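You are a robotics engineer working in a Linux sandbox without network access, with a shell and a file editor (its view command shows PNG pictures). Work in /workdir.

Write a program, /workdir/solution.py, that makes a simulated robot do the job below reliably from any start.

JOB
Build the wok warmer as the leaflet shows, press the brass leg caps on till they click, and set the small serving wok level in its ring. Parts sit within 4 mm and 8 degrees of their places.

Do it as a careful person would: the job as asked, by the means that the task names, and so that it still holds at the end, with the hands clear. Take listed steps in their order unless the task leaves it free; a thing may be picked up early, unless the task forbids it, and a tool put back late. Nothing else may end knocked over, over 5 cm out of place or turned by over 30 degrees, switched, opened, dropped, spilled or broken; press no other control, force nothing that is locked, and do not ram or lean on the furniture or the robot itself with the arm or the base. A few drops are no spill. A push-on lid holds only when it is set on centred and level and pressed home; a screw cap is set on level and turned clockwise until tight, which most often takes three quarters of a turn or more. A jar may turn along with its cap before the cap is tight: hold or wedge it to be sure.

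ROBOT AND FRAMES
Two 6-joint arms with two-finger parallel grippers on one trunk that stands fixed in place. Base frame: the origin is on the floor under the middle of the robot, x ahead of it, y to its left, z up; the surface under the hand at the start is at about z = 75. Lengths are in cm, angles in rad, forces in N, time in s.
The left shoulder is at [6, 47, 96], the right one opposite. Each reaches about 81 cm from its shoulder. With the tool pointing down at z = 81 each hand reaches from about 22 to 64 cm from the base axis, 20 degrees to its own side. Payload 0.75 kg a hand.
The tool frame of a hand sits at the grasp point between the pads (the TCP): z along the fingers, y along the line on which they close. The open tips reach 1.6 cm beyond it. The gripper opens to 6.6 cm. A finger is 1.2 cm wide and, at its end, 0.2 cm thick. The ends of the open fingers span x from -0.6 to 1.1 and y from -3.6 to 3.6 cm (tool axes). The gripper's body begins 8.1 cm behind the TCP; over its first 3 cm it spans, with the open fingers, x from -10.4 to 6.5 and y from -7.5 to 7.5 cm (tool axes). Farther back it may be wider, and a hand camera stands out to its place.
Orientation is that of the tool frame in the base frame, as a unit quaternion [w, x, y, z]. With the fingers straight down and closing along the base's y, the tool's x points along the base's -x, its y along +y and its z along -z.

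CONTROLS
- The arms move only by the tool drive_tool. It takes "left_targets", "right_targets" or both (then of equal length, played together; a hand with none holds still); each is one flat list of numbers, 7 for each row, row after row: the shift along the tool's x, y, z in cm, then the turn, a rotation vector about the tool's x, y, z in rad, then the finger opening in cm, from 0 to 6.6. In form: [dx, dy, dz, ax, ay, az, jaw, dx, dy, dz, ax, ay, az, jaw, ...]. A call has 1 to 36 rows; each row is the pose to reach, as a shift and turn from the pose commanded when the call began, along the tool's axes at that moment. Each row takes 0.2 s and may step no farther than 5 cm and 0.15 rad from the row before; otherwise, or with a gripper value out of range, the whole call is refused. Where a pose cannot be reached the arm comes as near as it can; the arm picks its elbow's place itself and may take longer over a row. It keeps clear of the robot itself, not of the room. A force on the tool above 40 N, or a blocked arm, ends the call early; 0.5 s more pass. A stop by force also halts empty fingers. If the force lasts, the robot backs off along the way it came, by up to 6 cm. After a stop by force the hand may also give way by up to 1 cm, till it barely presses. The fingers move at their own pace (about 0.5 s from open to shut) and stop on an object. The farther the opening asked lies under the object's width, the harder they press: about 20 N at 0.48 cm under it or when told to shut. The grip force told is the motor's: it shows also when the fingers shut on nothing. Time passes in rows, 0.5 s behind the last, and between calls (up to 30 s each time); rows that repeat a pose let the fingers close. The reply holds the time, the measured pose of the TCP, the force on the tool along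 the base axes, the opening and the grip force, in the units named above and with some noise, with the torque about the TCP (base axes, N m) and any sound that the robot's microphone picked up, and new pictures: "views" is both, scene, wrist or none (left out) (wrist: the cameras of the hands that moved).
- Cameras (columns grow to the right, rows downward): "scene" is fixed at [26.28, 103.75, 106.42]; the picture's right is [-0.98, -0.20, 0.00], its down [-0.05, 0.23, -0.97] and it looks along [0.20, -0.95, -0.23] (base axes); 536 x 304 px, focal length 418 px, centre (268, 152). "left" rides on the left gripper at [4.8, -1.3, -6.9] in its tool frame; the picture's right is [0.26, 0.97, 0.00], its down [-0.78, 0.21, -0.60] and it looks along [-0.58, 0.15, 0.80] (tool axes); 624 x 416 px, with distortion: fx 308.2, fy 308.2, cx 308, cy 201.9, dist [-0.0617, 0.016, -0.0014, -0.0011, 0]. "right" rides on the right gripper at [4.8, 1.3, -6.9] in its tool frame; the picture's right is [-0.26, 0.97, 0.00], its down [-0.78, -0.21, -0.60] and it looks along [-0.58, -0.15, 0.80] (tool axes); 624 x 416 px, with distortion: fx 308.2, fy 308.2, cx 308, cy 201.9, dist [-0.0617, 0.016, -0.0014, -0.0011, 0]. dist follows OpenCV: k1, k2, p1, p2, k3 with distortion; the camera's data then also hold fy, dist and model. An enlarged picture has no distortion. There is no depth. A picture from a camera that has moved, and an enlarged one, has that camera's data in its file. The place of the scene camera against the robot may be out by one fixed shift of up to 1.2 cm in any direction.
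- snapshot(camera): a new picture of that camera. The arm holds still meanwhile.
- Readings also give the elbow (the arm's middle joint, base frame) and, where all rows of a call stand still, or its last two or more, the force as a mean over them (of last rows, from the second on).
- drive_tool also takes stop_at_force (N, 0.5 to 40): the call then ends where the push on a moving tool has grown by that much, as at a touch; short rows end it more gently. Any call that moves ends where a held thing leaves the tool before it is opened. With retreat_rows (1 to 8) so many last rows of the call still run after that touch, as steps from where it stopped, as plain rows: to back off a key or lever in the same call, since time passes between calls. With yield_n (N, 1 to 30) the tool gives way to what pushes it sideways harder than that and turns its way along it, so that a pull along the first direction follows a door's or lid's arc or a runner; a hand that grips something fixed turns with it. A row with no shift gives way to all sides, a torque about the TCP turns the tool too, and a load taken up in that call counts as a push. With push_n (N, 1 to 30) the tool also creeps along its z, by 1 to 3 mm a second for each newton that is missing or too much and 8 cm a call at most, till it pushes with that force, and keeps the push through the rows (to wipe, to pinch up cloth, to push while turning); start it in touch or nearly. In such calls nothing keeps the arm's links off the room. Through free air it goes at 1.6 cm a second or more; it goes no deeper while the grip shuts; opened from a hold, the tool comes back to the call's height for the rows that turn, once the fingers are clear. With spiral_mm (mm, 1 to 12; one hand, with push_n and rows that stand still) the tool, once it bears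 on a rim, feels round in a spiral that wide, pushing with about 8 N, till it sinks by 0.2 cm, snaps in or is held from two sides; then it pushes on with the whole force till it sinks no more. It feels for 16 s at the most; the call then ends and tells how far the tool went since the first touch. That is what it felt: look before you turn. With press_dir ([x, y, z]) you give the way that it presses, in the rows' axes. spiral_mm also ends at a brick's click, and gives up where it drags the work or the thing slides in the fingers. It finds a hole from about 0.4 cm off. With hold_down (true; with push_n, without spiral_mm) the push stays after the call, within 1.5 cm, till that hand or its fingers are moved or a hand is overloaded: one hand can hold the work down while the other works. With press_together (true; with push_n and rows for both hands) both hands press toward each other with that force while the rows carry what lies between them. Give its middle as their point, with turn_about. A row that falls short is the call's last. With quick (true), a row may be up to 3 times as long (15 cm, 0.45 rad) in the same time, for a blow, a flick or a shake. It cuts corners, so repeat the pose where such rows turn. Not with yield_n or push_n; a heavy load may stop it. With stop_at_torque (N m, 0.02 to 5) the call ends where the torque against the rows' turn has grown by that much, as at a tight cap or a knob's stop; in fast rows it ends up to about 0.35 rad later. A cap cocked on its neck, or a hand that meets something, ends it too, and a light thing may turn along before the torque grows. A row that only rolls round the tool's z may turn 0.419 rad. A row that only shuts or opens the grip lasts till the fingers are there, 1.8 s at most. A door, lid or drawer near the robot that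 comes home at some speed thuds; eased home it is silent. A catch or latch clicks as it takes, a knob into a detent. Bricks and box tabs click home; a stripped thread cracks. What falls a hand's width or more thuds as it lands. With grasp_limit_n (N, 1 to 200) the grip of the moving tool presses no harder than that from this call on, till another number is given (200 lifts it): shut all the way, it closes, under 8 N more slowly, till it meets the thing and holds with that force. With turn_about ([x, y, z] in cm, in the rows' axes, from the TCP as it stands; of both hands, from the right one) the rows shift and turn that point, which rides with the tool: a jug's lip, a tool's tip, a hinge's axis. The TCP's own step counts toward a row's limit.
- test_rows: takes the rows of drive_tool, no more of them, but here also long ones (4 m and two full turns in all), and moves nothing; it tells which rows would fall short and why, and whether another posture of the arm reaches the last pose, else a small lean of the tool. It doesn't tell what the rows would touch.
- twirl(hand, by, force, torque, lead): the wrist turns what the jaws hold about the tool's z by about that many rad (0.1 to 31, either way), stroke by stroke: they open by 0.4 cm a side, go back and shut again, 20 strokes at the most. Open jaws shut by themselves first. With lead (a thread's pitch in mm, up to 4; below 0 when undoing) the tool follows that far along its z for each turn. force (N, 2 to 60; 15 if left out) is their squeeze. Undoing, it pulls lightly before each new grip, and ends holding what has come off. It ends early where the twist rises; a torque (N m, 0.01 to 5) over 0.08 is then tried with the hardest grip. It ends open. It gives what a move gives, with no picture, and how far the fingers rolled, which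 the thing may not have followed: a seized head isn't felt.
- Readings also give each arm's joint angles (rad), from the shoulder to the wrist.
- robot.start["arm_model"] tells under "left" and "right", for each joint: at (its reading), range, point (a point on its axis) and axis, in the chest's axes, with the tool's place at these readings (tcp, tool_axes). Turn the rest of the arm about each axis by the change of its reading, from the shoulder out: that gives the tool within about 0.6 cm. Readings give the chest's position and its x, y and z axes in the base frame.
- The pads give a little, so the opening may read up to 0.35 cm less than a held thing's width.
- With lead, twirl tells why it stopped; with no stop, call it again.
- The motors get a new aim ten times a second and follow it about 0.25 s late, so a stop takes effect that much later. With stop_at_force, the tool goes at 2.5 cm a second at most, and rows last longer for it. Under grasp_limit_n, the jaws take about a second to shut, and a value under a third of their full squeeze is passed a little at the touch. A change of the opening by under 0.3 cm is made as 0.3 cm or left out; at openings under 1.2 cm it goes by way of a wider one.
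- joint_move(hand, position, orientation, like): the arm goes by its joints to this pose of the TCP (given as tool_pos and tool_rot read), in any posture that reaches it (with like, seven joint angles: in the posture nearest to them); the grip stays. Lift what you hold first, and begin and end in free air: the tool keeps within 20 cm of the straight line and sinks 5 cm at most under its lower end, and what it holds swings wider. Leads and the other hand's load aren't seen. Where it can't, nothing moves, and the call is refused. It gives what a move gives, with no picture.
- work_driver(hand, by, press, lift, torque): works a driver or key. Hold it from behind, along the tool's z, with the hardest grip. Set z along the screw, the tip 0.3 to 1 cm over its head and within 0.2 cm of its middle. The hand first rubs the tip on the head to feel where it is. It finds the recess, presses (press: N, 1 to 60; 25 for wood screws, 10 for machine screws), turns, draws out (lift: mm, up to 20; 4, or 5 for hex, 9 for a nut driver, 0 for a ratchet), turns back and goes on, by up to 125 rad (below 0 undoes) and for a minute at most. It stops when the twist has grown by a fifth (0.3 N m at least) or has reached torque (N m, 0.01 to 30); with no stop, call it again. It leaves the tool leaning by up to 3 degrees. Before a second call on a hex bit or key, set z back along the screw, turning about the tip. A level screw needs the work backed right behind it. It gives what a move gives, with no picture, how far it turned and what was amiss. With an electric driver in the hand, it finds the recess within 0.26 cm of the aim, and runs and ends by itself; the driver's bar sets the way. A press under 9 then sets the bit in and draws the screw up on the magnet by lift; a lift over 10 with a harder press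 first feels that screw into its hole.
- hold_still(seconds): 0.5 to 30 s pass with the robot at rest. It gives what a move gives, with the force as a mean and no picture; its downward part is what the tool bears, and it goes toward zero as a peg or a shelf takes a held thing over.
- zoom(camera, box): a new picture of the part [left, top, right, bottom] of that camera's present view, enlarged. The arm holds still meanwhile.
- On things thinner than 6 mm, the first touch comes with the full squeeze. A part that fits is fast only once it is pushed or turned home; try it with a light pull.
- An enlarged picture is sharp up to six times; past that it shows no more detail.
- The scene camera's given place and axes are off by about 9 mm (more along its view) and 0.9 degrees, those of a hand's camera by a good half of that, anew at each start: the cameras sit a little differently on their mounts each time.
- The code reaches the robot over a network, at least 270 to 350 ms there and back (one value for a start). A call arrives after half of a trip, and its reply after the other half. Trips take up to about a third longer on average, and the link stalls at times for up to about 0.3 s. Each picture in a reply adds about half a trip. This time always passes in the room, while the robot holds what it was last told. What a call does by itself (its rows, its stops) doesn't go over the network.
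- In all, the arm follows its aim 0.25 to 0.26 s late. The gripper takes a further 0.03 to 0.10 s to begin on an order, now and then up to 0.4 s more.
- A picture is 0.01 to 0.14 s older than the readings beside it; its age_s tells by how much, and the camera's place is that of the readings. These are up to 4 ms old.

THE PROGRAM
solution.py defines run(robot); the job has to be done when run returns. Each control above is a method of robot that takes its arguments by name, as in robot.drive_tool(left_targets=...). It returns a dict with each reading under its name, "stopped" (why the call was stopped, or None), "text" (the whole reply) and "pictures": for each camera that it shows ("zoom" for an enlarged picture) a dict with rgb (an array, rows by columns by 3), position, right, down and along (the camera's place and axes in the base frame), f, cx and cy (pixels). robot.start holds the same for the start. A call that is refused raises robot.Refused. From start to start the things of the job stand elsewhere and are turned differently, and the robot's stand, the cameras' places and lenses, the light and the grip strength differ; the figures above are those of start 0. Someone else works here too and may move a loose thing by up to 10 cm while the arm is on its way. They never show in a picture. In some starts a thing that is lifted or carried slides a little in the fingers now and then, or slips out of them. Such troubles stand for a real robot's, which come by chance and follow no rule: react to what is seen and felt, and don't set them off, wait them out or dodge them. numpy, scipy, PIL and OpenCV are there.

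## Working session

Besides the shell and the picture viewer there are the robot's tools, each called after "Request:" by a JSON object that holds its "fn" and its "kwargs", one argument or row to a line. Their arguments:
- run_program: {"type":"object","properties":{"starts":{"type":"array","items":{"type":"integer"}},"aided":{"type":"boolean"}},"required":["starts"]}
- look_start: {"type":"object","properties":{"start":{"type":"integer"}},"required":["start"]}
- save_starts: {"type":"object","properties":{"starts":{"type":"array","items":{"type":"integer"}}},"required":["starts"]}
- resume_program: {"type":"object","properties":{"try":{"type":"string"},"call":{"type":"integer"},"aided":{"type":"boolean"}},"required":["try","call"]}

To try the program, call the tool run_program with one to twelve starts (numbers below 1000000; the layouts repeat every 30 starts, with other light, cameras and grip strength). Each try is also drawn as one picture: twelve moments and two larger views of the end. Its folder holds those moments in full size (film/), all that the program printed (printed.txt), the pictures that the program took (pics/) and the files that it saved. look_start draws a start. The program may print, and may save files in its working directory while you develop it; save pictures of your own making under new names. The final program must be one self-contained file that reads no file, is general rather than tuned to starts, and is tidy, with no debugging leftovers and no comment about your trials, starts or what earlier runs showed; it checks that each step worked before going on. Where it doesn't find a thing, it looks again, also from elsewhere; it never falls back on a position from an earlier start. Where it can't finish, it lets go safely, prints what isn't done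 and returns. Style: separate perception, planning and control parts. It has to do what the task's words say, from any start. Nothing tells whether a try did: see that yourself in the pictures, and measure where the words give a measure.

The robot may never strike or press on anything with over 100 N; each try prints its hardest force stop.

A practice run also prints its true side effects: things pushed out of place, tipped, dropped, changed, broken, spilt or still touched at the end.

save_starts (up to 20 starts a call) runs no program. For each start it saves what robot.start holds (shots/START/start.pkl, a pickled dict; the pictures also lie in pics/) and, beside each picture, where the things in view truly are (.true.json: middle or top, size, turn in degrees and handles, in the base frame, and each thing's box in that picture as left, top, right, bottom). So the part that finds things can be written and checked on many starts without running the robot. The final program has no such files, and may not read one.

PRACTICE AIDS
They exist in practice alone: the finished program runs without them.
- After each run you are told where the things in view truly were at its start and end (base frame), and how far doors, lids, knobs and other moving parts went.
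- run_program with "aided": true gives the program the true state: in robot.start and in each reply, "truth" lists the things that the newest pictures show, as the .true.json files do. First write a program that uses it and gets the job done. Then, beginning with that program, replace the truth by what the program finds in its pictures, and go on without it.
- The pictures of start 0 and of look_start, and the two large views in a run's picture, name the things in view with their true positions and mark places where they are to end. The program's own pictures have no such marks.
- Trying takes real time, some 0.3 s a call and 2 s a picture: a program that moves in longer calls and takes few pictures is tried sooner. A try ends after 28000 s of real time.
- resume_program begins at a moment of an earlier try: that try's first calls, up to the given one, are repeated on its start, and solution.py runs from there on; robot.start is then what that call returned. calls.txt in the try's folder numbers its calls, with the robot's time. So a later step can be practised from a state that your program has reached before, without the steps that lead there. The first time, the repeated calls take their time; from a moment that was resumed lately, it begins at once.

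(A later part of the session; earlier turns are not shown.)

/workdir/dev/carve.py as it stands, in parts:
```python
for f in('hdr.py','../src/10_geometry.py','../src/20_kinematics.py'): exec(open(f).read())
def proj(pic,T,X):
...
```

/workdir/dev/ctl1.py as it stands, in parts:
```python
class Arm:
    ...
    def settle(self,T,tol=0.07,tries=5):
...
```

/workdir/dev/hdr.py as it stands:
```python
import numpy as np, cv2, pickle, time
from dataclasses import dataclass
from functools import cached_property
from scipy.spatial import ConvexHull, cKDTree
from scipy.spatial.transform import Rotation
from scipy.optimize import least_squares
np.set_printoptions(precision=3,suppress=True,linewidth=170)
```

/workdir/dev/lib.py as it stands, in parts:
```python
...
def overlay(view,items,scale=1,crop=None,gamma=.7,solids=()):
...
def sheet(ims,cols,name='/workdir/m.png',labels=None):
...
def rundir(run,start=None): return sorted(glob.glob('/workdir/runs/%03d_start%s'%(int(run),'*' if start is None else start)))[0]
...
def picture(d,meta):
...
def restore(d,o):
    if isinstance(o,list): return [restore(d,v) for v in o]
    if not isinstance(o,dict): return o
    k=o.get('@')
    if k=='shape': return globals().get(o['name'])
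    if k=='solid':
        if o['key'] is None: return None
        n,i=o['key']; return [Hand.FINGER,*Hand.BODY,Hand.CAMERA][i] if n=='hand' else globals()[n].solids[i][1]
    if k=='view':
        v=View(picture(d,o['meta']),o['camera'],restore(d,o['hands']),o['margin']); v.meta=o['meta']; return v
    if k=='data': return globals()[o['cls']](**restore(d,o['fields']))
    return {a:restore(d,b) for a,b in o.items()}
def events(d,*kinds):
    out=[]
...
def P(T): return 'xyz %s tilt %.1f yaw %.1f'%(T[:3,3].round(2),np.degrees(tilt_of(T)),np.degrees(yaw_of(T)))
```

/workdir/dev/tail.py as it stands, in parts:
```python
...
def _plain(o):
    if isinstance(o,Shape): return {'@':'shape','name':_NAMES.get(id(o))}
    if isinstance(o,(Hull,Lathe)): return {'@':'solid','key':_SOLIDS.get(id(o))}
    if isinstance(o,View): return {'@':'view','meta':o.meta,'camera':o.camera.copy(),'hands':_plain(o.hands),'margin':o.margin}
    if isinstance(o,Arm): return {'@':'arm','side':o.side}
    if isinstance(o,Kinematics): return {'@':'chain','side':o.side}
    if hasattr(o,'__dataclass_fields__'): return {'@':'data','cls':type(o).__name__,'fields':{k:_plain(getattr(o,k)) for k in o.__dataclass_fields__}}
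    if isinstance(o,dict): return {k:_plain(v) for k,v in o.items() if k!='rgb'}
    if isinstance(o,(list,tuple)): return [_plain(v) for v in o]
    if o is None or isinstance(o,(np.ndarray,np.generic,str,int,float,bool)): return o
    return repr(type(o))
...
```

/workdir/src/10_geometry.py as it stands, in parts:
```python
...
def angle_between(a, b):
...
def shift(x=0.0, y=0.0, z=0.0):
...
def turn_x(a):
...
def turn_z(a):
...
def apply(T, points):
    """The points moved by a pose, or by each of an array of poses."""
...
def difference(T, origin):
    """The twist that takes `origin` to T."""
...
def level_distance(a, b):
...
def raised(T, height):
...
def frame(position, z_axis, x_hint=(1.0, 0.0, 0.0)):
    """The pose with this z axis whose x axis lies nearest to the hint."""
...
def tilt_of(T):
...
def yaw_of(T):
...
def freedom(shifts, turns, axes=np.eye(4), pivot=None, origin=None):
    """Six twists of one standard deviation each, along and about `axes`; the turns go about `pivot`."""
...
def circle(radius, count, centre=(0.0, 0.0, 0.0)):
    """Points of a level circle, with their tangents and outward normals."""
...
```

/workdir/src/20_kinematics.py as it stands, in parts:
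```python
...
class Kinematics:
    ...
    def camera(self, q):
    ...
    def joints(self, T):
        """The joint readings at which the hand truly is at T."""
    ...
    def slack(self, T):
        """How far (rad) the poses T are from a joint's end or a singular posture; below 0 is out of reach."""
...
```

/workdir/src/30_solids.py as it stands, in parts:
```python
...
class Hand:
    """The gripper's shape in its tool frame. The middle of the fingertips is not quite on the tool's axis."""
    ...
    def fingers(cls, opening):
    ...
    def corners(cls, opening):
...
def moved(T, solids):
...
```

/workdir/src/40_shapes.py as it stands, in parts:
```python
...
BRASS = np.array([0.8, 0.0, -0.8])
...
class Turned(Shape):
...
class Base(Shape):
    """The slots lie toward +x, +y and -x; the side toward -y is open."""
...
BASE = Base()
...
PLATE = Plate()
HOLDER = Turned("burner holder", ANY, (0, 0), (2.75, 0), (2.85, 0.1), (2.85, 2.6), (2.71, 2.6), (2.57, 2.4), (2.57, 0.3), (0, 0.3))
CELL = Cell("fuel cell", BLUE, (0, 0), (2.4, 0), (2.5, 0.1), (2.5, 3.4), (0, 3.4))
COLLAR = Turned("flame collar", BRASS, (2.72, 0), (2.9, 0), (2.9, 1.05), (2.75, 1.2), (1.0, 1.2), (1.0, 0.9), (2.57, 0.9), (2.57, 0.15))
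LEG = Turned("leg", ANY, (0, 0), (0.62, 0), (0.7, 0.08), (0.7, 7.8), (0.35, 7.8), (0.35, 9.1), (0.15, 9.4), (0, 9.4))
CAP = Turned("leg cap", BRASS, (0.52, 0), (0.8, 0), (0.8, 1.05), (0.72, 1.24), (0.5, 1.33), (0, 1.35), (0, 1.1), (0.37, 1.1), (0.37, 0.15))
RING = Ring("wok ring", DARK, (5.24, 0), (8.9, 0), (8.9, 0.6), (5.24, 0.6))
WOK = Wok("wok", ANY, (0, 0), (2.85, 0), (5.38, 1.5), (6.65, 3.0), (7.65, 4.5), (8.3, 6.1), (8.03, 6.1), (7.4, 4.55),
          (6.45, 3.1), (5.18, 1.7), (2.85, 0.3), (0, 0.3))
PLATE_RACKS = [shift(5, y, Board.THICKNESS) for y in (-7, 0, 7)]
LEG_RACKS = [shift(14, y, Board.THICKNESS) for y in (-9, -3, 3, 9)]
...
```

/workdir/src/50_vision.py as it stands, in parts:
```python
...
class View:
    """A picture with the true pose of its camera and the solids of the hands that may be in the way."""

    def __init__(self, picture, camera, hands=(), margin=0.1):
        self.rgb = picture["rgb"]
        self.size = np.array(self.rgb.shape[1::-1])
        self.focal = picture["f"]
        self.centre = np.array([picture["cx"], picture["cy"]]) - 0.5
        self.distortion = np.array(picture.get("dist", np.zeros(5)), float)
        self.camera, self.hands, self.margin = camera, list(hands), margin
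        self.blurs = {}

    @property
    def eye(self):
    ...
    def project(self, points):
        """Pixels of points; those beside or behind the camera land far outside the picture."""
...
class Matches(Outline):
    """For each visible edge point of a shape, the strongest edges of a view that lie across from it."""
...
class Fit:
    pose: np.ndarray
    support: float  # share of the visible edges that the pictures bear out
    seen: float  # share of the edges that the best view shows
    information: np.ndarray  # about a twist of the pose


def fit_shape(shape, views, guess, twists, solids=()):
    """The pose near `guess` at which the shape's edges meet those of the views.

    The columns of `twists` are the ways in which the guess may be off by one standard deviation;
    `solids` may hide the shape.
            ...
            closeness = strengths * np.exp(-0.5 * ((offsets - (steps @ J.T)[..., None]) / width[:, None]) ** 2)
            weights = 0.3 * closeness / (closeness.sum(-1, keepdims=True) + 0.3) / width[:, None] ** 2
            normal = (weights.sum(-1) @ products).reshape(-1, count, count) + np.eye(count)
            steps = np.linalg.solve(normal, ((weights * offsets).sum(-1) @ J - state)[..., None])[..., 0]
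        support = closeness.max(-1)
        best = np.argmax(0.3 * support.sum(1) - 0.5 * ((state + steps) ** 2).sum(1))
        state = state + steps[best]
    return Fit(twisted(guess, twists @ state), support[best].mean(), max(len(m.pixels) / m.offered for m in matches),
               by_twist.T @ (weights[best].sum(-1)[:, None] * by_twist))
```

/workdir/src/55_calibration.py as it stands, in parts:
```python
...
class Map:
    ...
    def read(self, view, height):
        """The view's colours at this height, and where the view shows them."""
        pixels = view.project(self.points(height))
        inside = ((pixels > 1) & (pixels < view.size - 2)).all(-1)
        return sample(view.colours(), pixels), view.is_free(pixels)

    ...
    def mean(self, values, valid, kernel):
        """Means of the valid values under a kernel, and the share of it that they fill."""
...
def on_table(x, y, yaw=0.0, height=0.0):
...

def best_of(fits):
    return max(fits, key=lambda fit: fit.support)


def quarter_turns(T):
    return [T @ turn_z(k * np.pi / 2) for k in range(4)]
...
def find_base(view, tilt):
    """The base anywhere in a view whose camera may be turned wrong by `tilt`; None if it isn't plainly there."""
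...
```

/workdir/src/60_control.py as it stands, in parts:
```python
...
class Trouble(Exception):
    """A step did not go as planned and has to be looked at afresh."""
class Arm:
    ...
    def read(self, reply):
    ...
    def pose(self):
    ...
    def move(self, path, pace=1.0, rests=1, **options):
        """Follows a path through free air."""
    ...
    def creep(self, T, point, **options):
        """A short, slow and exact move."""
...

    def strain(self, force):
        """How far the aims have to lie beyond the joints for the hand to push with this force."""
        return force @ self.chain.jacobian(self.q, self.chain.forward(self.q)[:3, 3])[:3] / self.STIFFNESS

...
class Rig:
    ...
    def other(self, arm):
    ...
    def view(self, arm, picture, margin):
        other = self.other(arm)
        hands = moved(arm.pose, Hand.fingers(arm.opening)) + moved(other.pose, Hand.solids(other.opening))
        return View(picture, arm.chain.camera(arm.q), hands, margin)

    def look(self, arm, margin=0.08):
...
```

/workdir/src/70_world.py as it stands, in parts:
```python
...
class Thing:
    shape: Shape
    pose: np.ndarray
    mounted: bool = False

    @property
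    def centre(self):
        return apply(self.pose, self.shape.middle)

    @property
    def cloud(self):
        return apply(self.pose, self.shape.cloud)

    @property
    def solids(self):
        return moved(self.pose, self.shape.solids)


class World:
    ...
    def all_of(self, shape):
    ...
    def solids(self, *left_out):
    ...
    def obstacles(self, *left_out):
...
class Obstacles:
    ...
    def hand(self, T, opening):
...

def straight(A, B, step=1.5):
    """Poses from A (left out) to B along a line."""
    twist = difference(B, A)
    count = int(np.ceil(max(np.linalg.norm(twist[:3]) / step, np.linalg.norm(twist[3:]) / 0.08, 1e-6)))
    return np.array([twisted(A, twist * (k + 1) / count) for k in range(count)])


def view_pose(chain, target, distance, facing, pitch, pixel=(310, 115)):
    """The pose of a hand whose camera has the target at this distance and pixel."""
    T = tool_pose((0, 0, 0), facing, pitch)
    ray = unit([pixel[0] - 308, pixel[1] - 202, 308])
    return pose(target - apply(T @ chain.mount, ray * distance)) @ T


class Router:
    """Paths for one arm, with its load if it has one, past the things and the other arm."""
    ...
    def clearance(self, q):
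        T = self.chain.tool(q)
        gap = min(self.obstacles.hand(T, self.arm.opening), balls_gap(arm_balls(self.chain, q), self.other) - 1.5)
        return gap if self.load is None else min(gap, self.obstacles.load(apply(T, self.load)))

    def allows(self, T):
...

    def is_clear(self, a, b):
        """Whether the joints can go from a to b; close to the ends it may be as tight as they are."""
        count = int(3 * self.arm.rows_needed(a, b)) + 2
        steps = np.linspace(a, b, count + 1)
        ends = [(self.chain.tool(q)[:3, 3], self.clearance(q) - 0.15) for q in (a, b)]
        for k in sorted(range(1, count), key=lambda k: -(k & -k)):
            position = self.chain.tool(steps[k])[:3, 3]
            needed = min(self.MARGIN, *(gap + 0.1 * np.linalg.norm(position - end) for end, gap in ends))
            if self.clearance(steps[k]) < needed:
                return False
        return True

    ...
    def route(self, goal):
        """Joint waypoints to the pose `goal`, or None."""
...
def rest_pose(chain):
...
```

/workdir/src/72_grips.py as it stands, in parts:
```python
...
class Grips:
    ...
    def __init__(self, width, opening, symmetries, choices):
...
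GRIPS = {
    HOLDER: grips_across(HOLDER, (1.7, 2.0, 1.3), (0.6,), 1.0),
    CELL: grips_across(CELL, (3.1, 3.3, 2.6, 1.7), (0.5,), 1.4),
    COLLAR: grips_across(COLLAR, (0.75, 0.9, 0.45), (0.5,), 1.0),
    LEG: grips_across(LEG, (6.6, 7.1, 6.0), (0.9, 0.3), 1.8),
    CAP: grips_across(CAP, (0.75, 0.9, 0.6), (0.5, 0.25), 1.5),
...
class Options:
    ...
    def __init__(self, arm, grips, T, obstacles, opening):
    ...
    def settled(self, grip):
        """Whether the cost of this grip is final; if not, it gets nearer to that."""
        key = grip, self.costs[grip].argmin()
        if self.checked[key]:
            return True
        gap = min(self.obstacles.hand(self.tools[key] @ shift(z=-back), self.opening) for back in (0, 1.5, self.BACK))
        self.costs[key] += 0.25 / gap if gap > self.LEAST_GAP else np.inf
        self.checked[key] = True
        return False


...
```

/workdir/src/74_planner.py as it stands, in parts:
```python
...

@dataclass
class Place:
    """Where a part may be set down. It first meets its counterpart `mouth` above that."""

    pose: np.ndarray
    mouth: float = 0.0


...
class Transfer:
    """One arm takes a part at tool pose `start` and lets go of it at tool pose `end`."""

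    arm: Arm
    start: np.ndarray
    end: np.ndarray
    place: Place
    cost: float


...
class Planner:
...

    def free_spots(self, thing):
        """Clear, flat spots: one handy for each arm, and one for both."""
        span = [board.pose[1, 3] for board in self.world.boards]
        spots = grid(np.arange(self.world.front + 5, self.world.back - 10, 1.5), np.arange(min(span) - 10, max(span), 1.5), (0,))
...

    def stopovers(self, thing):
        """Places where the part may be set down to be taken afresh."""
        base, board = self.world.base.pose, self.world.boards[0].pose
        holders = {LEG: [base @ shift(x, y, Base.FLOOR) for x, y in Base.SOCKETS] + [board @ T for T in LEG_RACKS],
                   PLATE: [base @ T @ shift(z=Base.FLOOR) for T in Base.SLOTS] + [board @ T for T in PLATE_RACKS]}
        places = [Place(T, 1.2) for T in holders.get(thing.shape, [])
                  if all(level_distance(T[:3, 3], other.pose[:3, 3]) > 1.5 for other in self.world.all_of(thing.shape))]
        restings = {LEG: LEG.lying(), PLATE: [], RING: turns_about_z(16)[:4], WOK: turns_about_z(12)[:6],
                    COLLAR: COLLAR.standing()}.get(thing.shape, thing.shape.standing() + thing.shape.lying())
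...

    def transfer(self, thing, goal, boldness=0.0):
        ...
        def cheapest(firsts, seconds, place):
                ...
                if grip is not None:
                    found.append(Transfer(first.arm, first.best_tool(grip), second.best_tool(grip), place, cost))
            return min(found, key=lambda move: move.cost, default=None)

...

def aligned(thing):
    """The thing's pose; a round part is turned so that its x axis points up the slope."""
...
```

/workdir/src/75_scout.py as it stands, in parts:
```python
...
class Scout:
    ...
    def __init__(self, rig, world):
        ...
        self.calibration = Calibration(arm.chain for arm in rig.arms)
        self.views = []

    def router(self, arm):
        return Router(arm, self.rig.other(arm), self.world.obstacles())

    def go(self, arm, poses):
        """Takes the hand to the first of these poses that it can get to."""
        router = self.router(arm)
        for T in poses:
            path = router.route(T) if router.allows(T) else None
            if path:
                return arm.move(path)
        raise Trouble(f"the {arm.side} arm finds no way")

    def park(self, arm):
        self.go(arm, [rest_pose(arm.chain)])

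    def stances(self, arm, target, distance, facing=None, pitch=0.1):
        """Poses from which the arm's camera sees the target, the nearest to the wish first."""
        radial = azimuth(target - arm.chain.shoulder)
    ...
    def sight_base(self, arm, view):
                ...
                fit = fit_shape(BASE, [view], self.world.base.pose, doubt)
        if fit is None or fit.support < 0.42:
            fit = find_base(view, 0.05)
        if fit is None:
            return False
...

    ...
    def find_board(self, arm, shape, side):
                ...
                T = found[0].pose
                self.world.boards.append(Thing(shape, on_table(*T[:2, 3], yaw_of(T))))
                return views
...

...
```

```bash
cd /workdir && grep -v " add " runs/016_start27/log.txt | sed -n '19,200p' | cut -c1-150 | awk 'NR<24 || /relax|open|drag|STOP|moved|grip|SOUND/' ; tail -3 runs/016_start28/log.txt | cut -c1-200; grep -h "SOUND\|STOP" runs/016*/log.txt | cut -c1-100
```

```text
[97 251s] drag ('right', array([-0.84, -0.55,  0.  ]), np.float64(6.000000000000003), 'xyz [50.39  0.9  78.15] tilt 150.0 yaw -112.5') awk 25.00152774
[101 260s] base fit 0.498282461555646 [ 0.09 -0.15 -0.02  0.   -0.01 -0.  ]
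[104 264s] STOPPED stopped in row 1 (right hand): the force on the tool passed its limit at 40 N (the readings are from after the stop); the commanded
[104 264s] gripped 0.65 [ 0.27  0.68  0.93  0.03 -0.01 -0.  ]
[105 266s] pull 12 [-4.81  0.08 -1.92 -0.05  0.07  0.06] 0.0 [ 5.5  4.9 -4.5] None
[106 268s] pull 12 [-8.48 -2.03 -1.69 -0.05  0.08  0.11] 0.0 [ 6.6  7.9 -4. ] None
[107 270s] relaxed [-8.62 -2.21 -1.84 -0.05  0.08  0.12] [-0.7 -0.9 -1.5]
[108 271s] relaxed [-8.66 -2.26 -1.86 -0.06  0.08  0.12] [ 1.   2.7 -1. ]
[109 272s] opened [-8.7  -2.29 -1.87 -0.06  0.08  0.12]
[113 280s] base moved [ 0.71  0.78  0.    0.    0.   -0.02]
[113 280s] drag ('right', array([-0.84, -0.55,  0.  ]), np.float64(7.000000000000003), 'xyz [50.97  1.82 78.15] tilt 150.0 yaw -113.9') awk 26.0886666
[117 288s] base fit 0.4874572190887798 [ 0.06 -0.18 -0.05 -0.   -0.01 -0.  ]
[120 292s] gripped 2.2 [-0.04  0.19  0.07  0.   -0.    0.  ]
[121 294s] pull 12 [-1.9  -0.77 -0.01 -0.02  0.02  0.03] 2.17 [19.8 13.1 -0.1] None
[122 296s] pull 12 [-3.55 -1.71  0.03 -0.02  0.02  0.04] 2.2 [18.9 13.  -1. ] None
[123 298s] pull 12 [-5.29 -2.68  0.01 -0.02  0.02  0.05] 2.17 [16.2 10.9 -0.1] None
[124 299s] pull 12 [-6.91 -3.7   0.02 -0.01  0.02  0.08] 2.2 [17.5 12.4  0.3] None
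[125 301s] relaxed [-6.91 -3.73  0.01 -0.01  0.02  0.08] [ 3.3  3.6 -0.1]
[126 302s] relaxed [-6.92 -3.74  0.01 -0.01  0.02  0.08] [4.2 3.7 0.3]
[127 304s] opened [-7.01 -3.67  0.02 -0.    0.03  0.08]
[131 311s] base moved [-6.91 -3.75  0.    0.    0.   -0.01]
[131 311s] drag ('left', array([-0.86,  0.51,  0.  ]), np.float64(11.0), 'xyz [44.41  9.52 77.97] tilt 170.0 yaw 132.8') awk 17.314516957761604
[135 322s] base fit 0.45316040309780187 [ 0.1   0.07  0.02 -0.   -0.   -0.  ]
[138 327s] gripped 2.24 [ 0.07 -0.11 -0.05 -0.    0.    0.  ]
[144 337s] relaxed [-10.29   5.27   0.04   0.02   0.04   0.11] [ 0.8 -1.5 -0.7]
[145 339s] relaxed [-10.29   5.27   0.04   0.02   0.04   0.11] [ 0.1 -0.9  0.4]
[146 340s] opened [-10.28   5.27   0.05   0.01   0.04   0.11]
[150 347s] base moved [-9.8   5.57  0.    0.    0.    0.06]
[150 347s] drag ('right', array([-0.52, -0.86,  0.  ]), np.float64(7.000000000000001), 'xyz [34.7   3.71 77.97] tilt 170.0 yaw -110.8') awk 12.7163211
[157 364s] gripped 2.2 [-0.08  0.16  0.13  0.    0.    0.01]
[162 372s] relaxed [-4.15 -6.74 -0.   -0.03  0.02  0.11] [1.6 2.7 0.6]
[163 374s] relaxed [-4.16 -6.73 -0.01 -0.04  0.02  0.11] [ 1.8  2.2 -0.1]
[164 375s] opened [-4.15 -6.61  0.06 -0.03  0.01  0.11]
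[168 382s] base moved [-4.39 -6.32  0.    0.    0.    0.03]
[117 284s] add right surprise 122.0 sup 0.50 seen 0.95 base xyz [39.7  -4.72 75.  ] tilt 0.0 yaw -89.9 cpu 0.0
[117 284s] base moved [-10.62  -3.91   0.     0.     0.    -0.01]
[117 284s] drag None awk 4.4346439854424275
[104 264s] STOPPED stopped in row 1 (right hand): the force on the tool passed its limit at 40 N (th
```

```bash
cd /workdir/dev && cat > v6.py <<'E'
from lib import *
ims=[];L=[]
for s in (0,2,11,18,26,27,28):
    d=rundir(16,s)
    for e in events(d,'close'):
        c=restore(d,e[2])
        if c['k']==0 or tilt_of(c['pose'])>.2 or c['pose'][2,3]<75.7:
            ims.append(overlay(c['zoom'],[(c['shape'],c['pose'])],crop=200));L.append('%d %d.%d f%.0f'%(s,c['i'],c['k'],c['zoom'].focal))
sheet(ims,10,labels=L)
E
python v6.py
```

```text
(no output)
```

View /workdir/m.png

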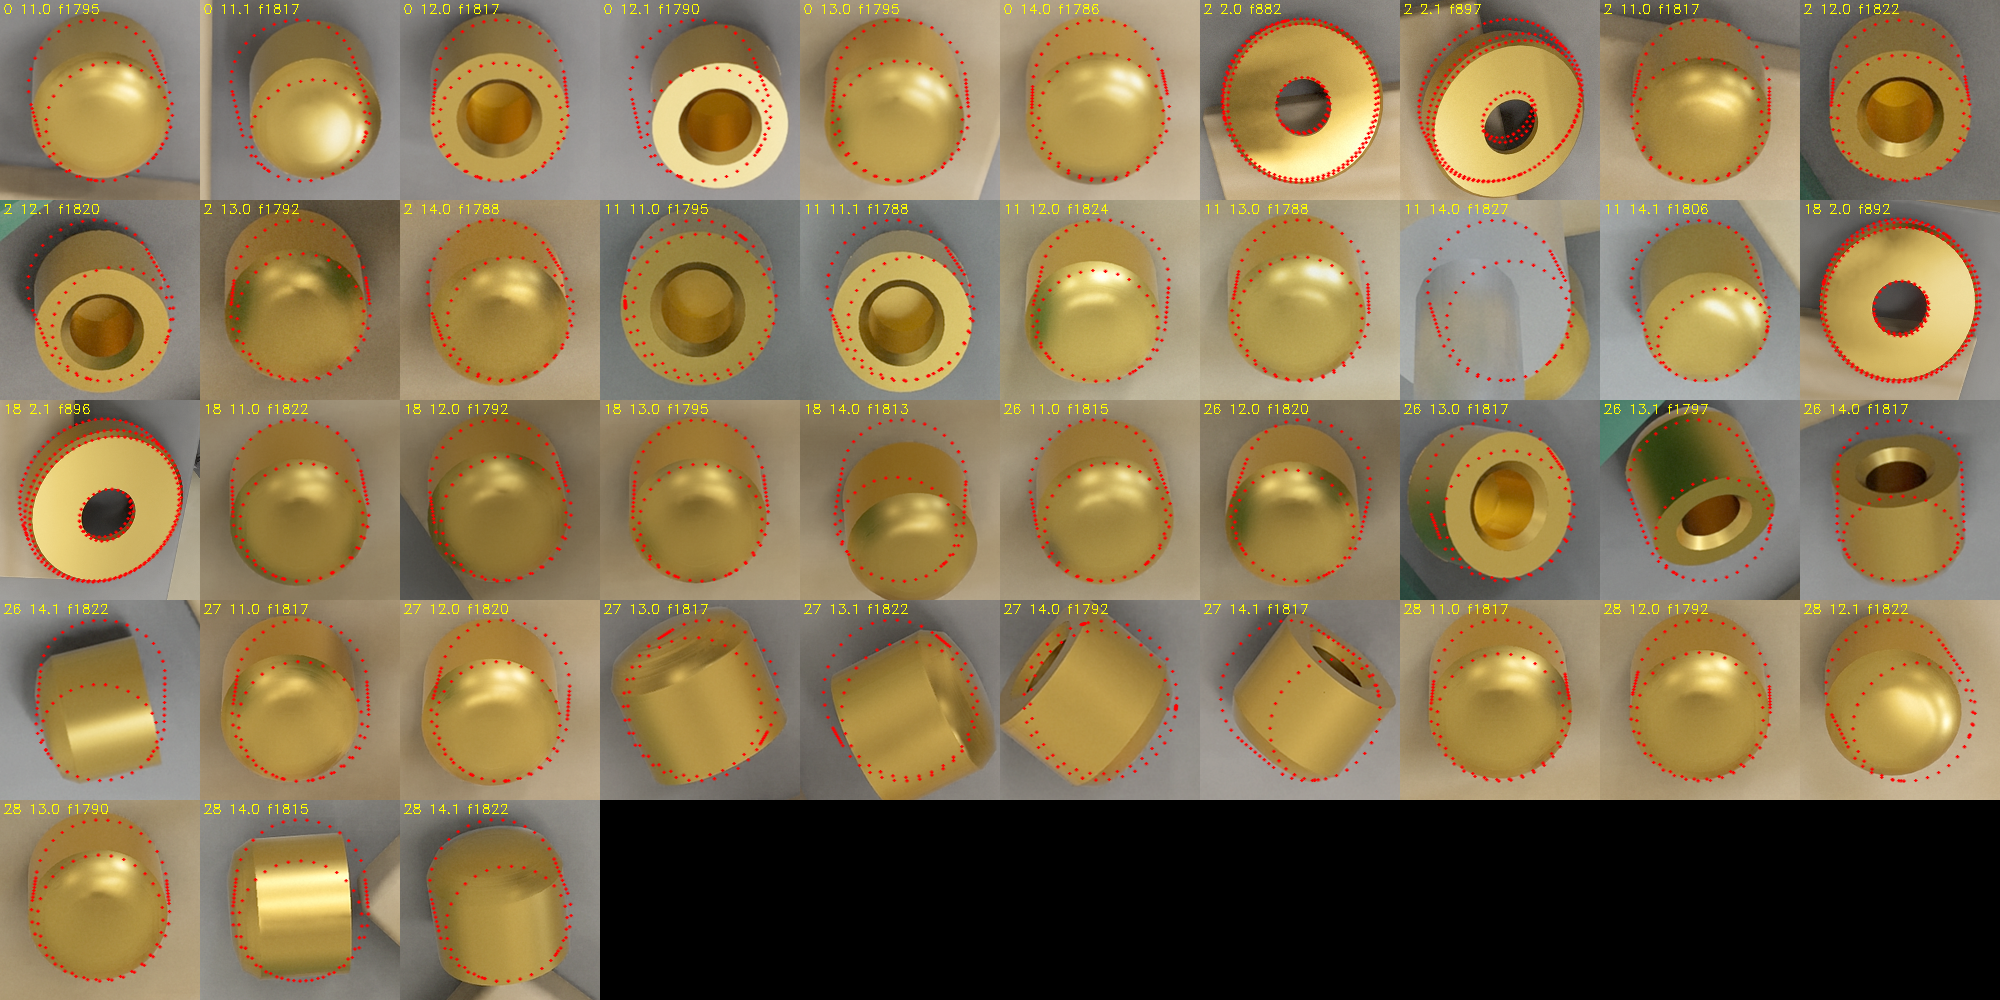

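```bash
cd /workdir/dev && cat > v7.py <<'E'
from lib import *
d=rundir(16,27)
for e in events(d,'call'):
    if 100<=e[1]<=104 or 117<=e[1]<=120: r=e[2]['reply'];print(e[1],r['right_tool_pos'],r['right_wrist_force'],r['right_width'],r['right_grasp_force'],r['stopped'])
ims=[]
for e in events(d,'look'):
    if e[1] in(101,117):
        v=restore(d,e[2])['result'];f=find_base(v,0.02);im=overlay(v,[(BASE,f.pose)] if f else [],1.5);print(f and (P(f.pose),f.support))
        for pl,h in v.hands[:2]:
            for u in v.project(apply(pl,h.corners[h.corners[:,2]>-3.4]))*1.5: cv2.circle(im,tuple(u.astype(int)),2,(0,255,0),-1)
        ims.append(im)
sheet(ims,2)
E
python v7.py
```

```text
100 [49.62, -0.72, 81.15] [-6.2, -5.8, 1.4] 3.12 0.0 None
101 [49.63, -0.7, 81.16] [-6.5, -5.8, 1.8] 3.12 0.1 None
102 [50.79, 0.47, 79.16] [-11.1, -11.4, 7.4] 3.15 1.9 None
103 [51.12, 1.05, 79.19] [-11.4, -15.3, 17.0] 3.19 1.9 None
104 [50.88, 1.76, 79.16] [2.7, 3.6, -1.1] 0.65 0.1 stopped in row 1 (right hand): the force on the tool passed its limit at 40 N (the readings are from after the stop); the commanded pose is now the measured one
117 [50.08, 0.29, 81.74] [1.4, 0.1, 2.8] 3.12 0.1 None
118 [50.95, 1.72, 78.91] [-6.4, -7.9, 1.9] 3.12 0.1 None
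119 [51.24, 2.05, 78.3] [-7.8, -8.2, 3.0] 3.12 0.1 None
120 [51.09, 2.19, 78.27] [-10.3, -10.7, 4.3] 2.2 29.1 None
None
None
```

View /workdir/m.png

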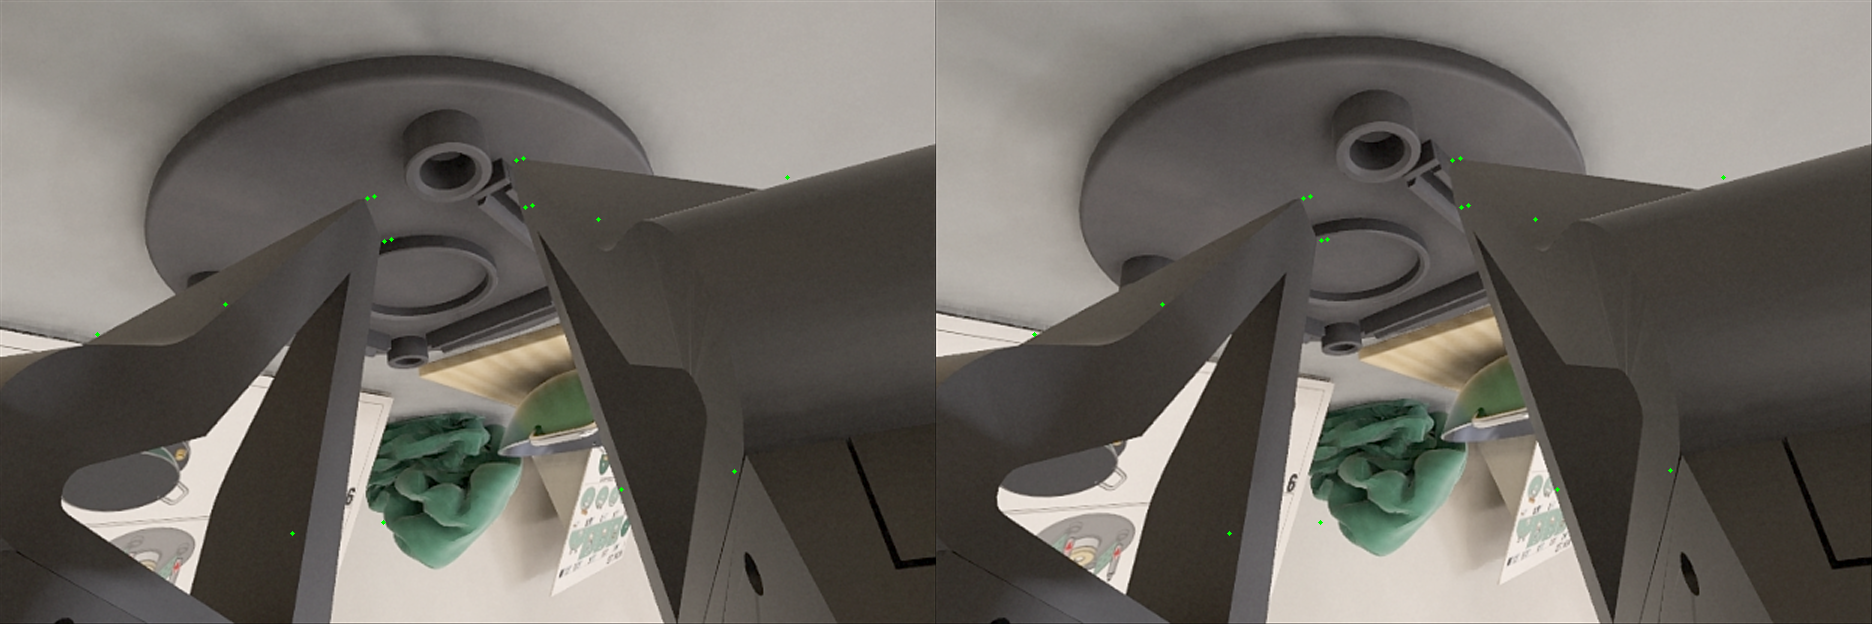

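```bash
cd /workdir/dev && cat > cap1.py <<'E'
from lib import *
import itertools
D=[]
for s in (0,2,11,18,26,27,28):
    d=rundir(16,s)
    for e in events(d,'close'):
        c=restore(d,e[2])
        if c['shape'] is CAP and (s,c['i'],c['k'])!=(11,14,0): D.append((s,c))
TRUE={(0,12):180,(2,12):180,(11,11):180,(26,13):149,(26,14):100,(27,13):90,(27,14):90,(28,14):90}
def orientations():
    out=[np.eye(4),turn_x(np.pi)]
    for t,n in ((0.5,6),(1.05,9),(np.pi/2,12),(2.1,9),(2.6,6)): out+=[turn_z(2*np.pi*k/n)@turn_x(t) for k in range(n)]
    return out
def study(sh,c):
    ctr=apply(c['pose'],CAP.middle);F=[]
    for R in orientations():
        T=pose(ctr)@R@pose(-sh.middle);F.append(fit_shape(sh,[c['zoom']],T,freedom(0.2,0.15,pivot=ctr,origin=T[:3,3])))
    return F
if __name__=='__main__':
    import time;ims=[];L=[];t0=time.time()
    for s,c in D:
        F=study(CAP,c);b=best_of(F);t=np.degrees(tilt_of(b.pose));tr=TRUE.get((s,c['i']),0)
        riv=max([f.support for f in F if angle_between(f.pose[:3,2],b.pose[:3,2])>.6],default=0)
        if tr or abs(t-tr)>8: ims.append(overlay(c['zoom'],[(CAP,b.pose)],crop=200));L.append('%d:%.0f %.2f/%.2f u%.2f'%(tr,t,b.support,riv,F[0].support))
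        else: print('%.0f:%.2f/%.2f'%(t,b.support,riv),end=' ')
    print(time.time()-t0,len(D));sheet(ims,10,labels=L)
E
python cap1.py
```

```text
1:0.74/0.64 1:0.72/0.65 1:0.76/0.67 1:0.75/0.65 1:0.78/0.63 1:0.76/0.67 2:0.77/0.70 2:0.75/0.70 1:0.80/0.72 1:0.79/0.73 1:0.79/0.72 2:0.78/0.72 3:0.79/0.69 2:0.80/0.70 2:0.75/0.66 1:0.79/0.68 2:0.79/0.65 3:0.78/0.66 2:0.80/0.67 3:0.81/0.68 2:0.80/0.64 3:0.78/0.66 1:0.77/0.66 2:0.78/0.71 5:0.37/0.31 1:0.76/0.64 3:0.78/0.67 1:0.76/0.68 2:0.77/0.69 2:0.80/0.67 2:0.79/0.69 1:0.79/0.66 2:0.79/0.68 2:0.78/0.68 2:0.78/0.70 3:0.79/0.65 2:0.80/0.67 0:0.79/0.69 2:0.78/0.68 32.717679500579834 55
```

View /workdir/m.png

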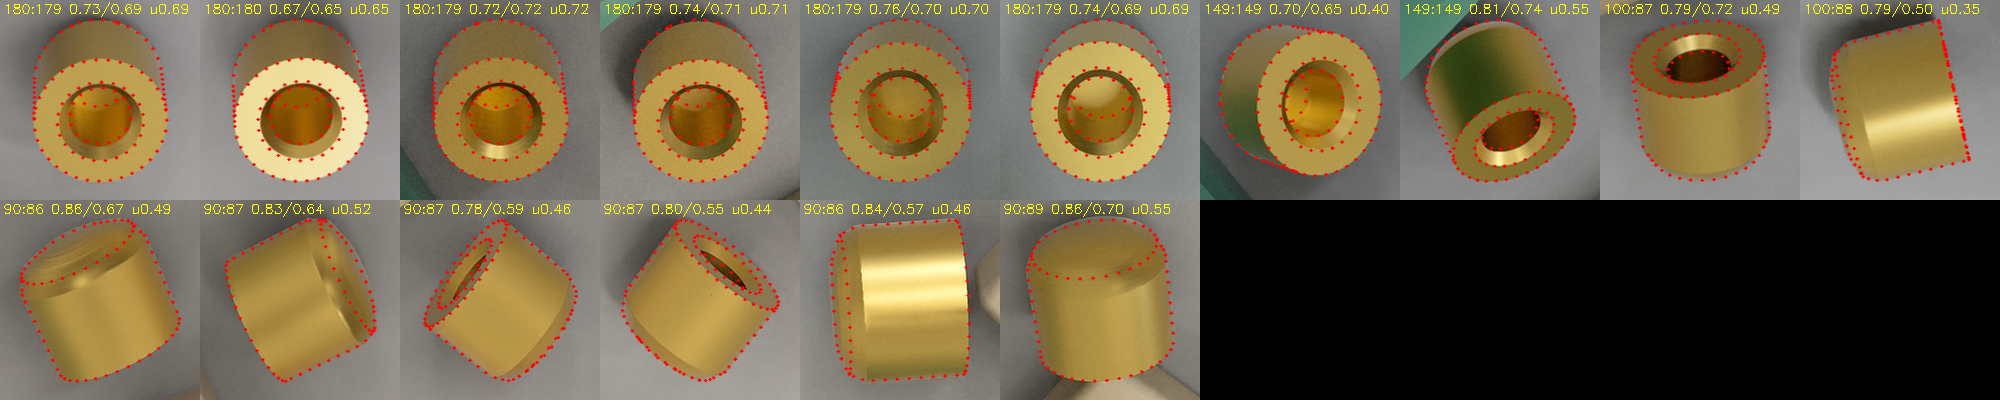

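```bash
cd /workdir/dev && cat > cap2.py <<'E'
from cap1 import *
def make(p): return Turned("leg cap",BRASS,(p['c'],0),(p['R'],0),(p['R'],p['h']),(p['r1'],p['h1']),(p['r2'],p['h2']),(0,p['H']),(0,p['d']),(p['b'],p['d']),(p['b'],p['cd']))
p=dict(c=.52,R=.8,h=1.05,r1=.72,h1=1.24,r2=.5,h2=1.33,H=1.35,d=1.1,b=.37,cd=.15)
S=[(s,c,best_of(study(CAP,c)).pose) for n,(s,c) in enumerate(D) if (s,c['i']) in TRUE or n%6==0]
def score(p):
    sh=make(p);return np.mean([fit_shape(sh,[c['zoom']],T,freedom(.03,.02)).support for s,c,T in S])
best=score(p);print(best)
for step in (.03,.015):
    for k in ('c','b','cd','h','r1','h1','r2','h2','H','d'):
        for sg in (1,-1):
            imp=False
            while True:
                q=dict(p);q[k]+=sg*step*(3 if k=='d' else 1);v=score(q) if q['h']<q['h1']<q['h2']<=q['H'] else 0
                if v>best+1e-3: p,best,imp=q,v,True
                else: break
            if imp: break
    print(best,{k:round(v,3) for k,v in p.items()})
sh=make(p)
for faint in (.012,.03,.05):
    Matches.FAINT=faint;m=[]
    for s,c,T in S:
        F=study(sh,c);good=max([f.support for f in F if angle_between(f.pose[:3,2],T[:3,2])<.3],default=0);bad=max(f.support for f in F if angle_between(f.pose[:3,2],T[:3,2])>.6);m.append('%d:%.2f/%.2f'%(TRUE.get((s,c['i']),0),good,good-bad))
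    print(faint,*m)
E
python cap2.py
```

```text
0.7604804084591512
0.8344888115379628 {'c': 0.49, 'R': 0.8, 'h': 1.08, 'r1': 0.69, 'h1': 1.24, 'r2': 0.5, 'h2': 1.33, 'H': 1.35, 'd': 1.1, 'b': 0.4, 'cd': 0.15}
0.8360271481992424 {'c': 0.49, 'R': 0.8, 'h': 1.08, 'r1': 0.69, 'h1': 1.24, 'r2': 0.515, 'h2': 1.33, 'H': 1.35, 'd': 1.1, 'b': 0.4, 'cd': 0.15}
0.012 0:0.87/0.22 180:0.84/-0.03 180:0.84/-0.04 0:0.89/0.23 180:0.85/-0.02 180:0.87/-0.01 0:0.88/0.16 180:0.86/-0.04 180:0.91/-0.01 0:0.91/0.19 0:0.92/0.25 0:0.38/0.03 149:0.84/-0.03 149:0.80/0.00 100:0.84/0.02 100:0.87/0.37 0:0.89/0.20 90:0.91/0.29 90:0.90/0.27 90:0.83/0.21 90:0.81/0.27 0:0.91/0.21 90:0.90/0.28 90:0.89/0.21
0.03 0:0.79/0.23 180:0.78/-0.03 180:0.76/-0.04 0:0.80/0.25 180:0.79/-0.02 180:0.82/-0.02 0:0.79/0.21 180:0.79/-0.07 180:0.86/-0.03 0:0.83/0.23 0:0.86/0.28 0:0.29/0.04 149:0.78/-0.04 149:0.75/0.03 100:0.77/-0.00 100:0.78/0.34 0:0.82/0.24 90:0.82/0.30 90:0.81/0.30 90:0.77/0.22 90:0.75/0.27 0:0.83/0.23 90:0.81/0.31 90:0.80/0.20
0.05 0:0.69/0.21 180:0.70/-0.03 180:0.67/-0.02 0:0.67/0.22 180:0.72/-0.02 180:0.75/-0.02 0:0.68/0.20 180:0.72/-0.09 180:0.79/-0.03 0:0.72/0.22 0:0.75/0.25 0:0.25/0.03 149:0.70/-0.04 149:0.68/0.04 100:0.69/-0.01 100:0.70/0.32 0:0.71/0.22 90:0.70/0.26 90:0.69/0.26 90:0.69/0.23 90:0.67/0.23 0:0.73/0.22 90:0.71/0.28 90:0.68/0.18
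```

```bash
cd /workdir && python - <<'E'
def sub(p,*pairs):
    s=open(p).read()
    for a,b in zip(pairs[::2],pairs[1::2]):
        assert a in s,(p,a)
        s=s.replace(a,b)
    open(p,'w').write(s)
sub('src/40_shapes.py','(0.52, 0), (0.8, 0), (0.8, 1.05), (0.72, 1.24), (0.5, 1.33), (0, 1.35), (0, 1.1), (0.37, 1.1), (0.37, 0.15)',
 '(0.49, 0), (0.8, 0), (0.8, 1.08), (0.69, 1.24), (0.51, 1.33), (0, 1.35), (0, 1.1), (0.4, 1.1), (0.4, 0.15)')
sub('src/50_vision.py','''    information: np.ndarray  # about a twist of the pose
''','''    information: np.ndarray  # about a twist of the pose
    count: int = 1  # of the visible edge points


def best_of(fits):
    return max(fits, key=lambda fit: fit.support + 0.2 * np.log(fit.count))
''','''(weights[best].sum(-1)[:, None] * by_twist))''','''(weights[best].sum(-1)[:, None] * by_twist), len(J))''',
'''    def __init__(self, picture, camera, hands=(), margin=0.1):''','''    def __init__(self, picture, camera, fingers, other_hand, margin):''',
'''        self.camera, self.hands, self.margin = camera, list(hands), margin
        self.blurs = {}
''','''        self.camera, self.fingers, self.other_hand, self.margin = camera, fingers, other_hand, margin
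        self.blurs = {}

    def correct(self, change):
        self.camera, self.fingers = change @ self.camera, moved(change, self.fingers)

    @property
    def hands(self):
        return self.fingers + self.other_hand
''')
sub('src/55_calibration.py','''def best_of(fits):
    return max(fits, key=lambda fit: fit.support)


''','''def levelled(T):
    return on_table(*T[:2, 3], yaw_of(T))


''','''        inside = ((pixels > 1) & (pixels < view.size - 2)).all(-1)
''','')
sub('src/60_control.py','''        hands = moved(arm.pose, Hand.fingers(arm.opening)) + moved(other.pose, Hand.solids(other.opening))
        return View(picture, arm.chain.camera(arm.q), hands, margin)
''','''        return View(picture, arm.chain.camera(arm.q), moved(arm.pose, Hand.fingers(arm.opening)),
                    moved(other.pose, Hand.solids(other.opening)), margin)
''','''    def strain(self, force):''','''    def settle(self, T, point, tolerance=0.1):
        """Creeps until a point of the hand is at its place; tells how far off it stays."""
        for _ in range(3):
            self.creep(T, point)
            miss = np.linalg.norm(apply(self.pose, point) - apply(T, point))
            if miss < tolerance:
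                break
        return miss

    def slide(self, T, pace=0.3):
        """A straight move."""
        poses = straight(self.pose, T)
        if self.chain.slack(poses).min() < -0.05:
            raise Trouble(f"the {self.side} arm can't reach so far")
        self.move(self.chain.joints(poses), pace, rests=0)

    def strain(self, force):''')
s=open('src/70_world.py').read()
a=s.index("def straight(");b=s.index("def view_pose(")
open('src/10_geometry.py','a').write("\n\n"+s[a:b].rstrip()+"\n")
open('src/70_world.py','w').write(s[:a]+s[b:])
sub('src/70_world.py','''    mounted: bool = False
''','''    mounted: bool = False
    studied: bool = False  # whether a close look has shown which way up it lies
''','''    def is_clear(self, a, b):''','''    def doorway(self, T, way, least):
        """The nearest pose, at least so far from T along `way`, at which the hand is in the clear."""
        poses = np.array([pose(distance * way) @ T for distance in least + np.arange(9) * 1.5])
        poses = poses[:max(np.logical_and.accumulate(self.chain.slack(poses) > 0.02).sum(), 1)]
        gaps = [min(self.clearance(q), self.MARGIN) for q in self.chain.joints(poses)]
        return poses[np.argmax(gaps)]

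    def is_clear(self, a, b):''')
sub('src/72_grips.py','''        gap = min(self.obstacles.hand(self.tools[key] @ shift(z=-back), self.opening) for back in (0, 1.5, self.BACK))
''','''        gap, T = np.inf, self.tools[key]
        for passed in [T @ shift(z=-back) for back in (0, 1.5, self.BACK, 7)] + [raised(T, 1.5), raised(T, 4)]:
            if gap > self.LEAST_GAP:
                gap = min(gap, self.obstacles.hand(passed, self.opening))
''')
sub('src/74_planner.py','''    """Where a part may be set down. It first meets its counterpart `mouth` above that."""

    pose: np.ndarray
    mouth: float = 0.0
''','''    """Where a part may be set down, in the frame of the base if that is given. It first meets its counterpart `mouth` above that."""

    local: np.ndarray
    mouth: float = 0.0
    base: Thing = None

    @property
    def pose(self):
        return self.base.pose @ self.local if self.base else self.local
''','''    arm: Arm
    start: np.ndarray
    end: np.ndarray
''','''    arm: Arm
    thing: Thing
    start: np.ndarray
    end: np.ndarray
''','Transfer(first.arm, first','Transfer(first.arm, thing, first',
'''        base, board = self.world.base.pose, self.world.boards[0].pose
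        holders = {LEG: [base @ shift(x, y, Base.FLOOR) for x, y in Base.SOCKETS] + [board @ T for T in LEG_RACKS],
                   PLATE: [base @ T @ shift(z=Base.FLOOR) for T in Base.SLOTS] + [board @ T for T in PLATE_RACKS]}
        places = [Place(T, 1.2) for T in holders.get(thing.shape, [])
                  if all(level_distance(T[:3, 3], other.pose[:3, 3]) > 1.5 for other in self.world.all_of(thing.shape))]
''','''        places = [place for place in (self.places(thing.shape) if thing.shape in (LEG, PLATE) else [])
                  if all(level_distance(place.pose[:3, 3], other.pose[:3, 3]) > 1.5 for other in self.world.all_of(thing.shape))]
''','''    def free_spots(self, thing):''','''    def places(self, shape):
        """Where the parts of this shape belong; those farthest from the parts board come first."""
        mouth, poses = DESIGN[shape]
        places = [Place(T, mouth, self.world.base) for T in poses]
        return sorted(places, key=lambda place: -level_distance(place.pose[:3, 3], self.rig.right.chain.shoulder))

    def free_spots(self, thing):''','''@dataclass
class Place:''','''RING_LEVEL = Base.FLOOR + 7.8

# The leaflet's steps in their order: for each kind of part, how deep it goes in and its poses on the base.
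DESIGN = {
    HOLDER: (0.6, [shift(z=Base.FLOOR)]),
    CELL: (2.3, [shift(z=Base.FLOOR + 0.3)]),
    COLLAR: (0.9, [shift(z=Base.FLOOR + 0.3 + CELL.height - 0.9)]),
    PLATE: (0.85, [raised(T, Base.FLOOR) for T in Base.SLOTS]),
    LEG: (1.2, [shift(x, y, Base.FLOOR) for x, y in Base.SOCKETS]),
    RING: (1.6, [shift(z=RING_LEVEL)]),
    CAP: (1.0, [shift(x, y, RING_LEVEL + RING.height) for x, y in Base.SOCKETS]),
    WOK: (1.4, [shift(z=RING_LEVEL + RING.height - 1.42)]),
}


@dataclass
class Place:''','''def aligned(thing):''','''def like(goal, T, shape):
    """Of the poses in which the shape looks as it does at `goal`, the one nearest to T."""
    symmetries = GRIPS[shape].symmetries
    if len(symmetries) >= 24:
        return frame(goal[:3, 3], goal[:3, 2], T[:3, 0])
    return max(goal @ symmetries, key=lambda same: same[:3, 0] @ T[:3, 0])


def aligned(thing):''')
sub('src/75_scout.py','''    def router(self, arm):
        return Router(arm, self.rig.other(arm), self.world.obstacles())

    def go(self, arm, poses):
        """Takes the hand to the first of these poses that it can get to."""
        router = self.router(arm)
        for T in poses:
            path = router.route(T) if router.allows(T) else None
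            if path:
                return arm.move(path)
        raise Trouble(f"the {arm.side} arm finds no way")

    def park(self, arm):
        self.go(arm, [rest_pose(arm.chain)])
''','''    def go(self, arm, poses):
        """Takes the open hand to the first of these poses that it can get to."""
        arm.jaw = Hand.WIDEST
        router = Router(arm, self.rig.other(arm), self.world.obstacles())
        for T in islice(filter(router.allows, poses), 12):
            path = router.route(T)
            if path:
                return arm.move(path)
        raise Trouble(f"the {arm.side} arm finds no way")

    def park(self, arm):
        if np.linalg.norm(difference(arm.pose, rest_pose(arm.chain))) > 3:
            self.go(arm, [rest_pose(arm.chain)])
''','''        if fit is None or fit.support < 0.42:
            fit = find_base(view, 0.05)
''','''        if fit is None or fit.support < 0.58:
            fit = find_base(view, 0.05)
''','on_table(*T[:2, 3], yaw_of(T))','levelled(T)',"        self.views = []\n","")
sub('src/70_world.py','''        gap = min(self.obstacles.hand(T, self.arm.opening), balls_gap''','''        gap = min(self.obstacles.hand(T, max(self.arm.opening, self.arm.jaw)), balls_gap''')
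sub('src/00_header.py','from functools import cached_property\n','from functools import cached_property\nfrom itertools import islice\n')
sub('dev/tail.py',"'hands':_plain(o.hands)","'hands':_plain(o.hands)")
sub('dev/lib.py',"v=View(picture(d,o['meta']),o['camera'],restore(d,o['hands']),o['margin'])","h=restore(d,o['hands']); v=View(picture(d,o['meta']),o['camera'],h[:2],h[2:],o['margin'])")
E
cat dev/hdr.py; echo "from itertools import islice" >> dev/hdr.py; grep -h " add " runs/016*/log.txt | awk '{print $8}' | sort -n | awk '{a[NR]=$1} END{for(i=1;i<=NR;i+=int(NR/12))printf a[i]" "; print ""}'
```

```text
import numpy as np, cv2, pickle, time
from dataclasses import dataclass
from functools import cached_property
from scipy.spatial import ConvexHull, cKDTree
from scipy.spatial.transform import Rotation
from scipy.optimize import least_squares
np.set_printoptions(precision=3,suppress=True,linewidth=170)
0.45 0.52 0.54 0.55 0.56 0.57 0.59 0.60 0.63 0.67 0.68 0.70 0.72 
```

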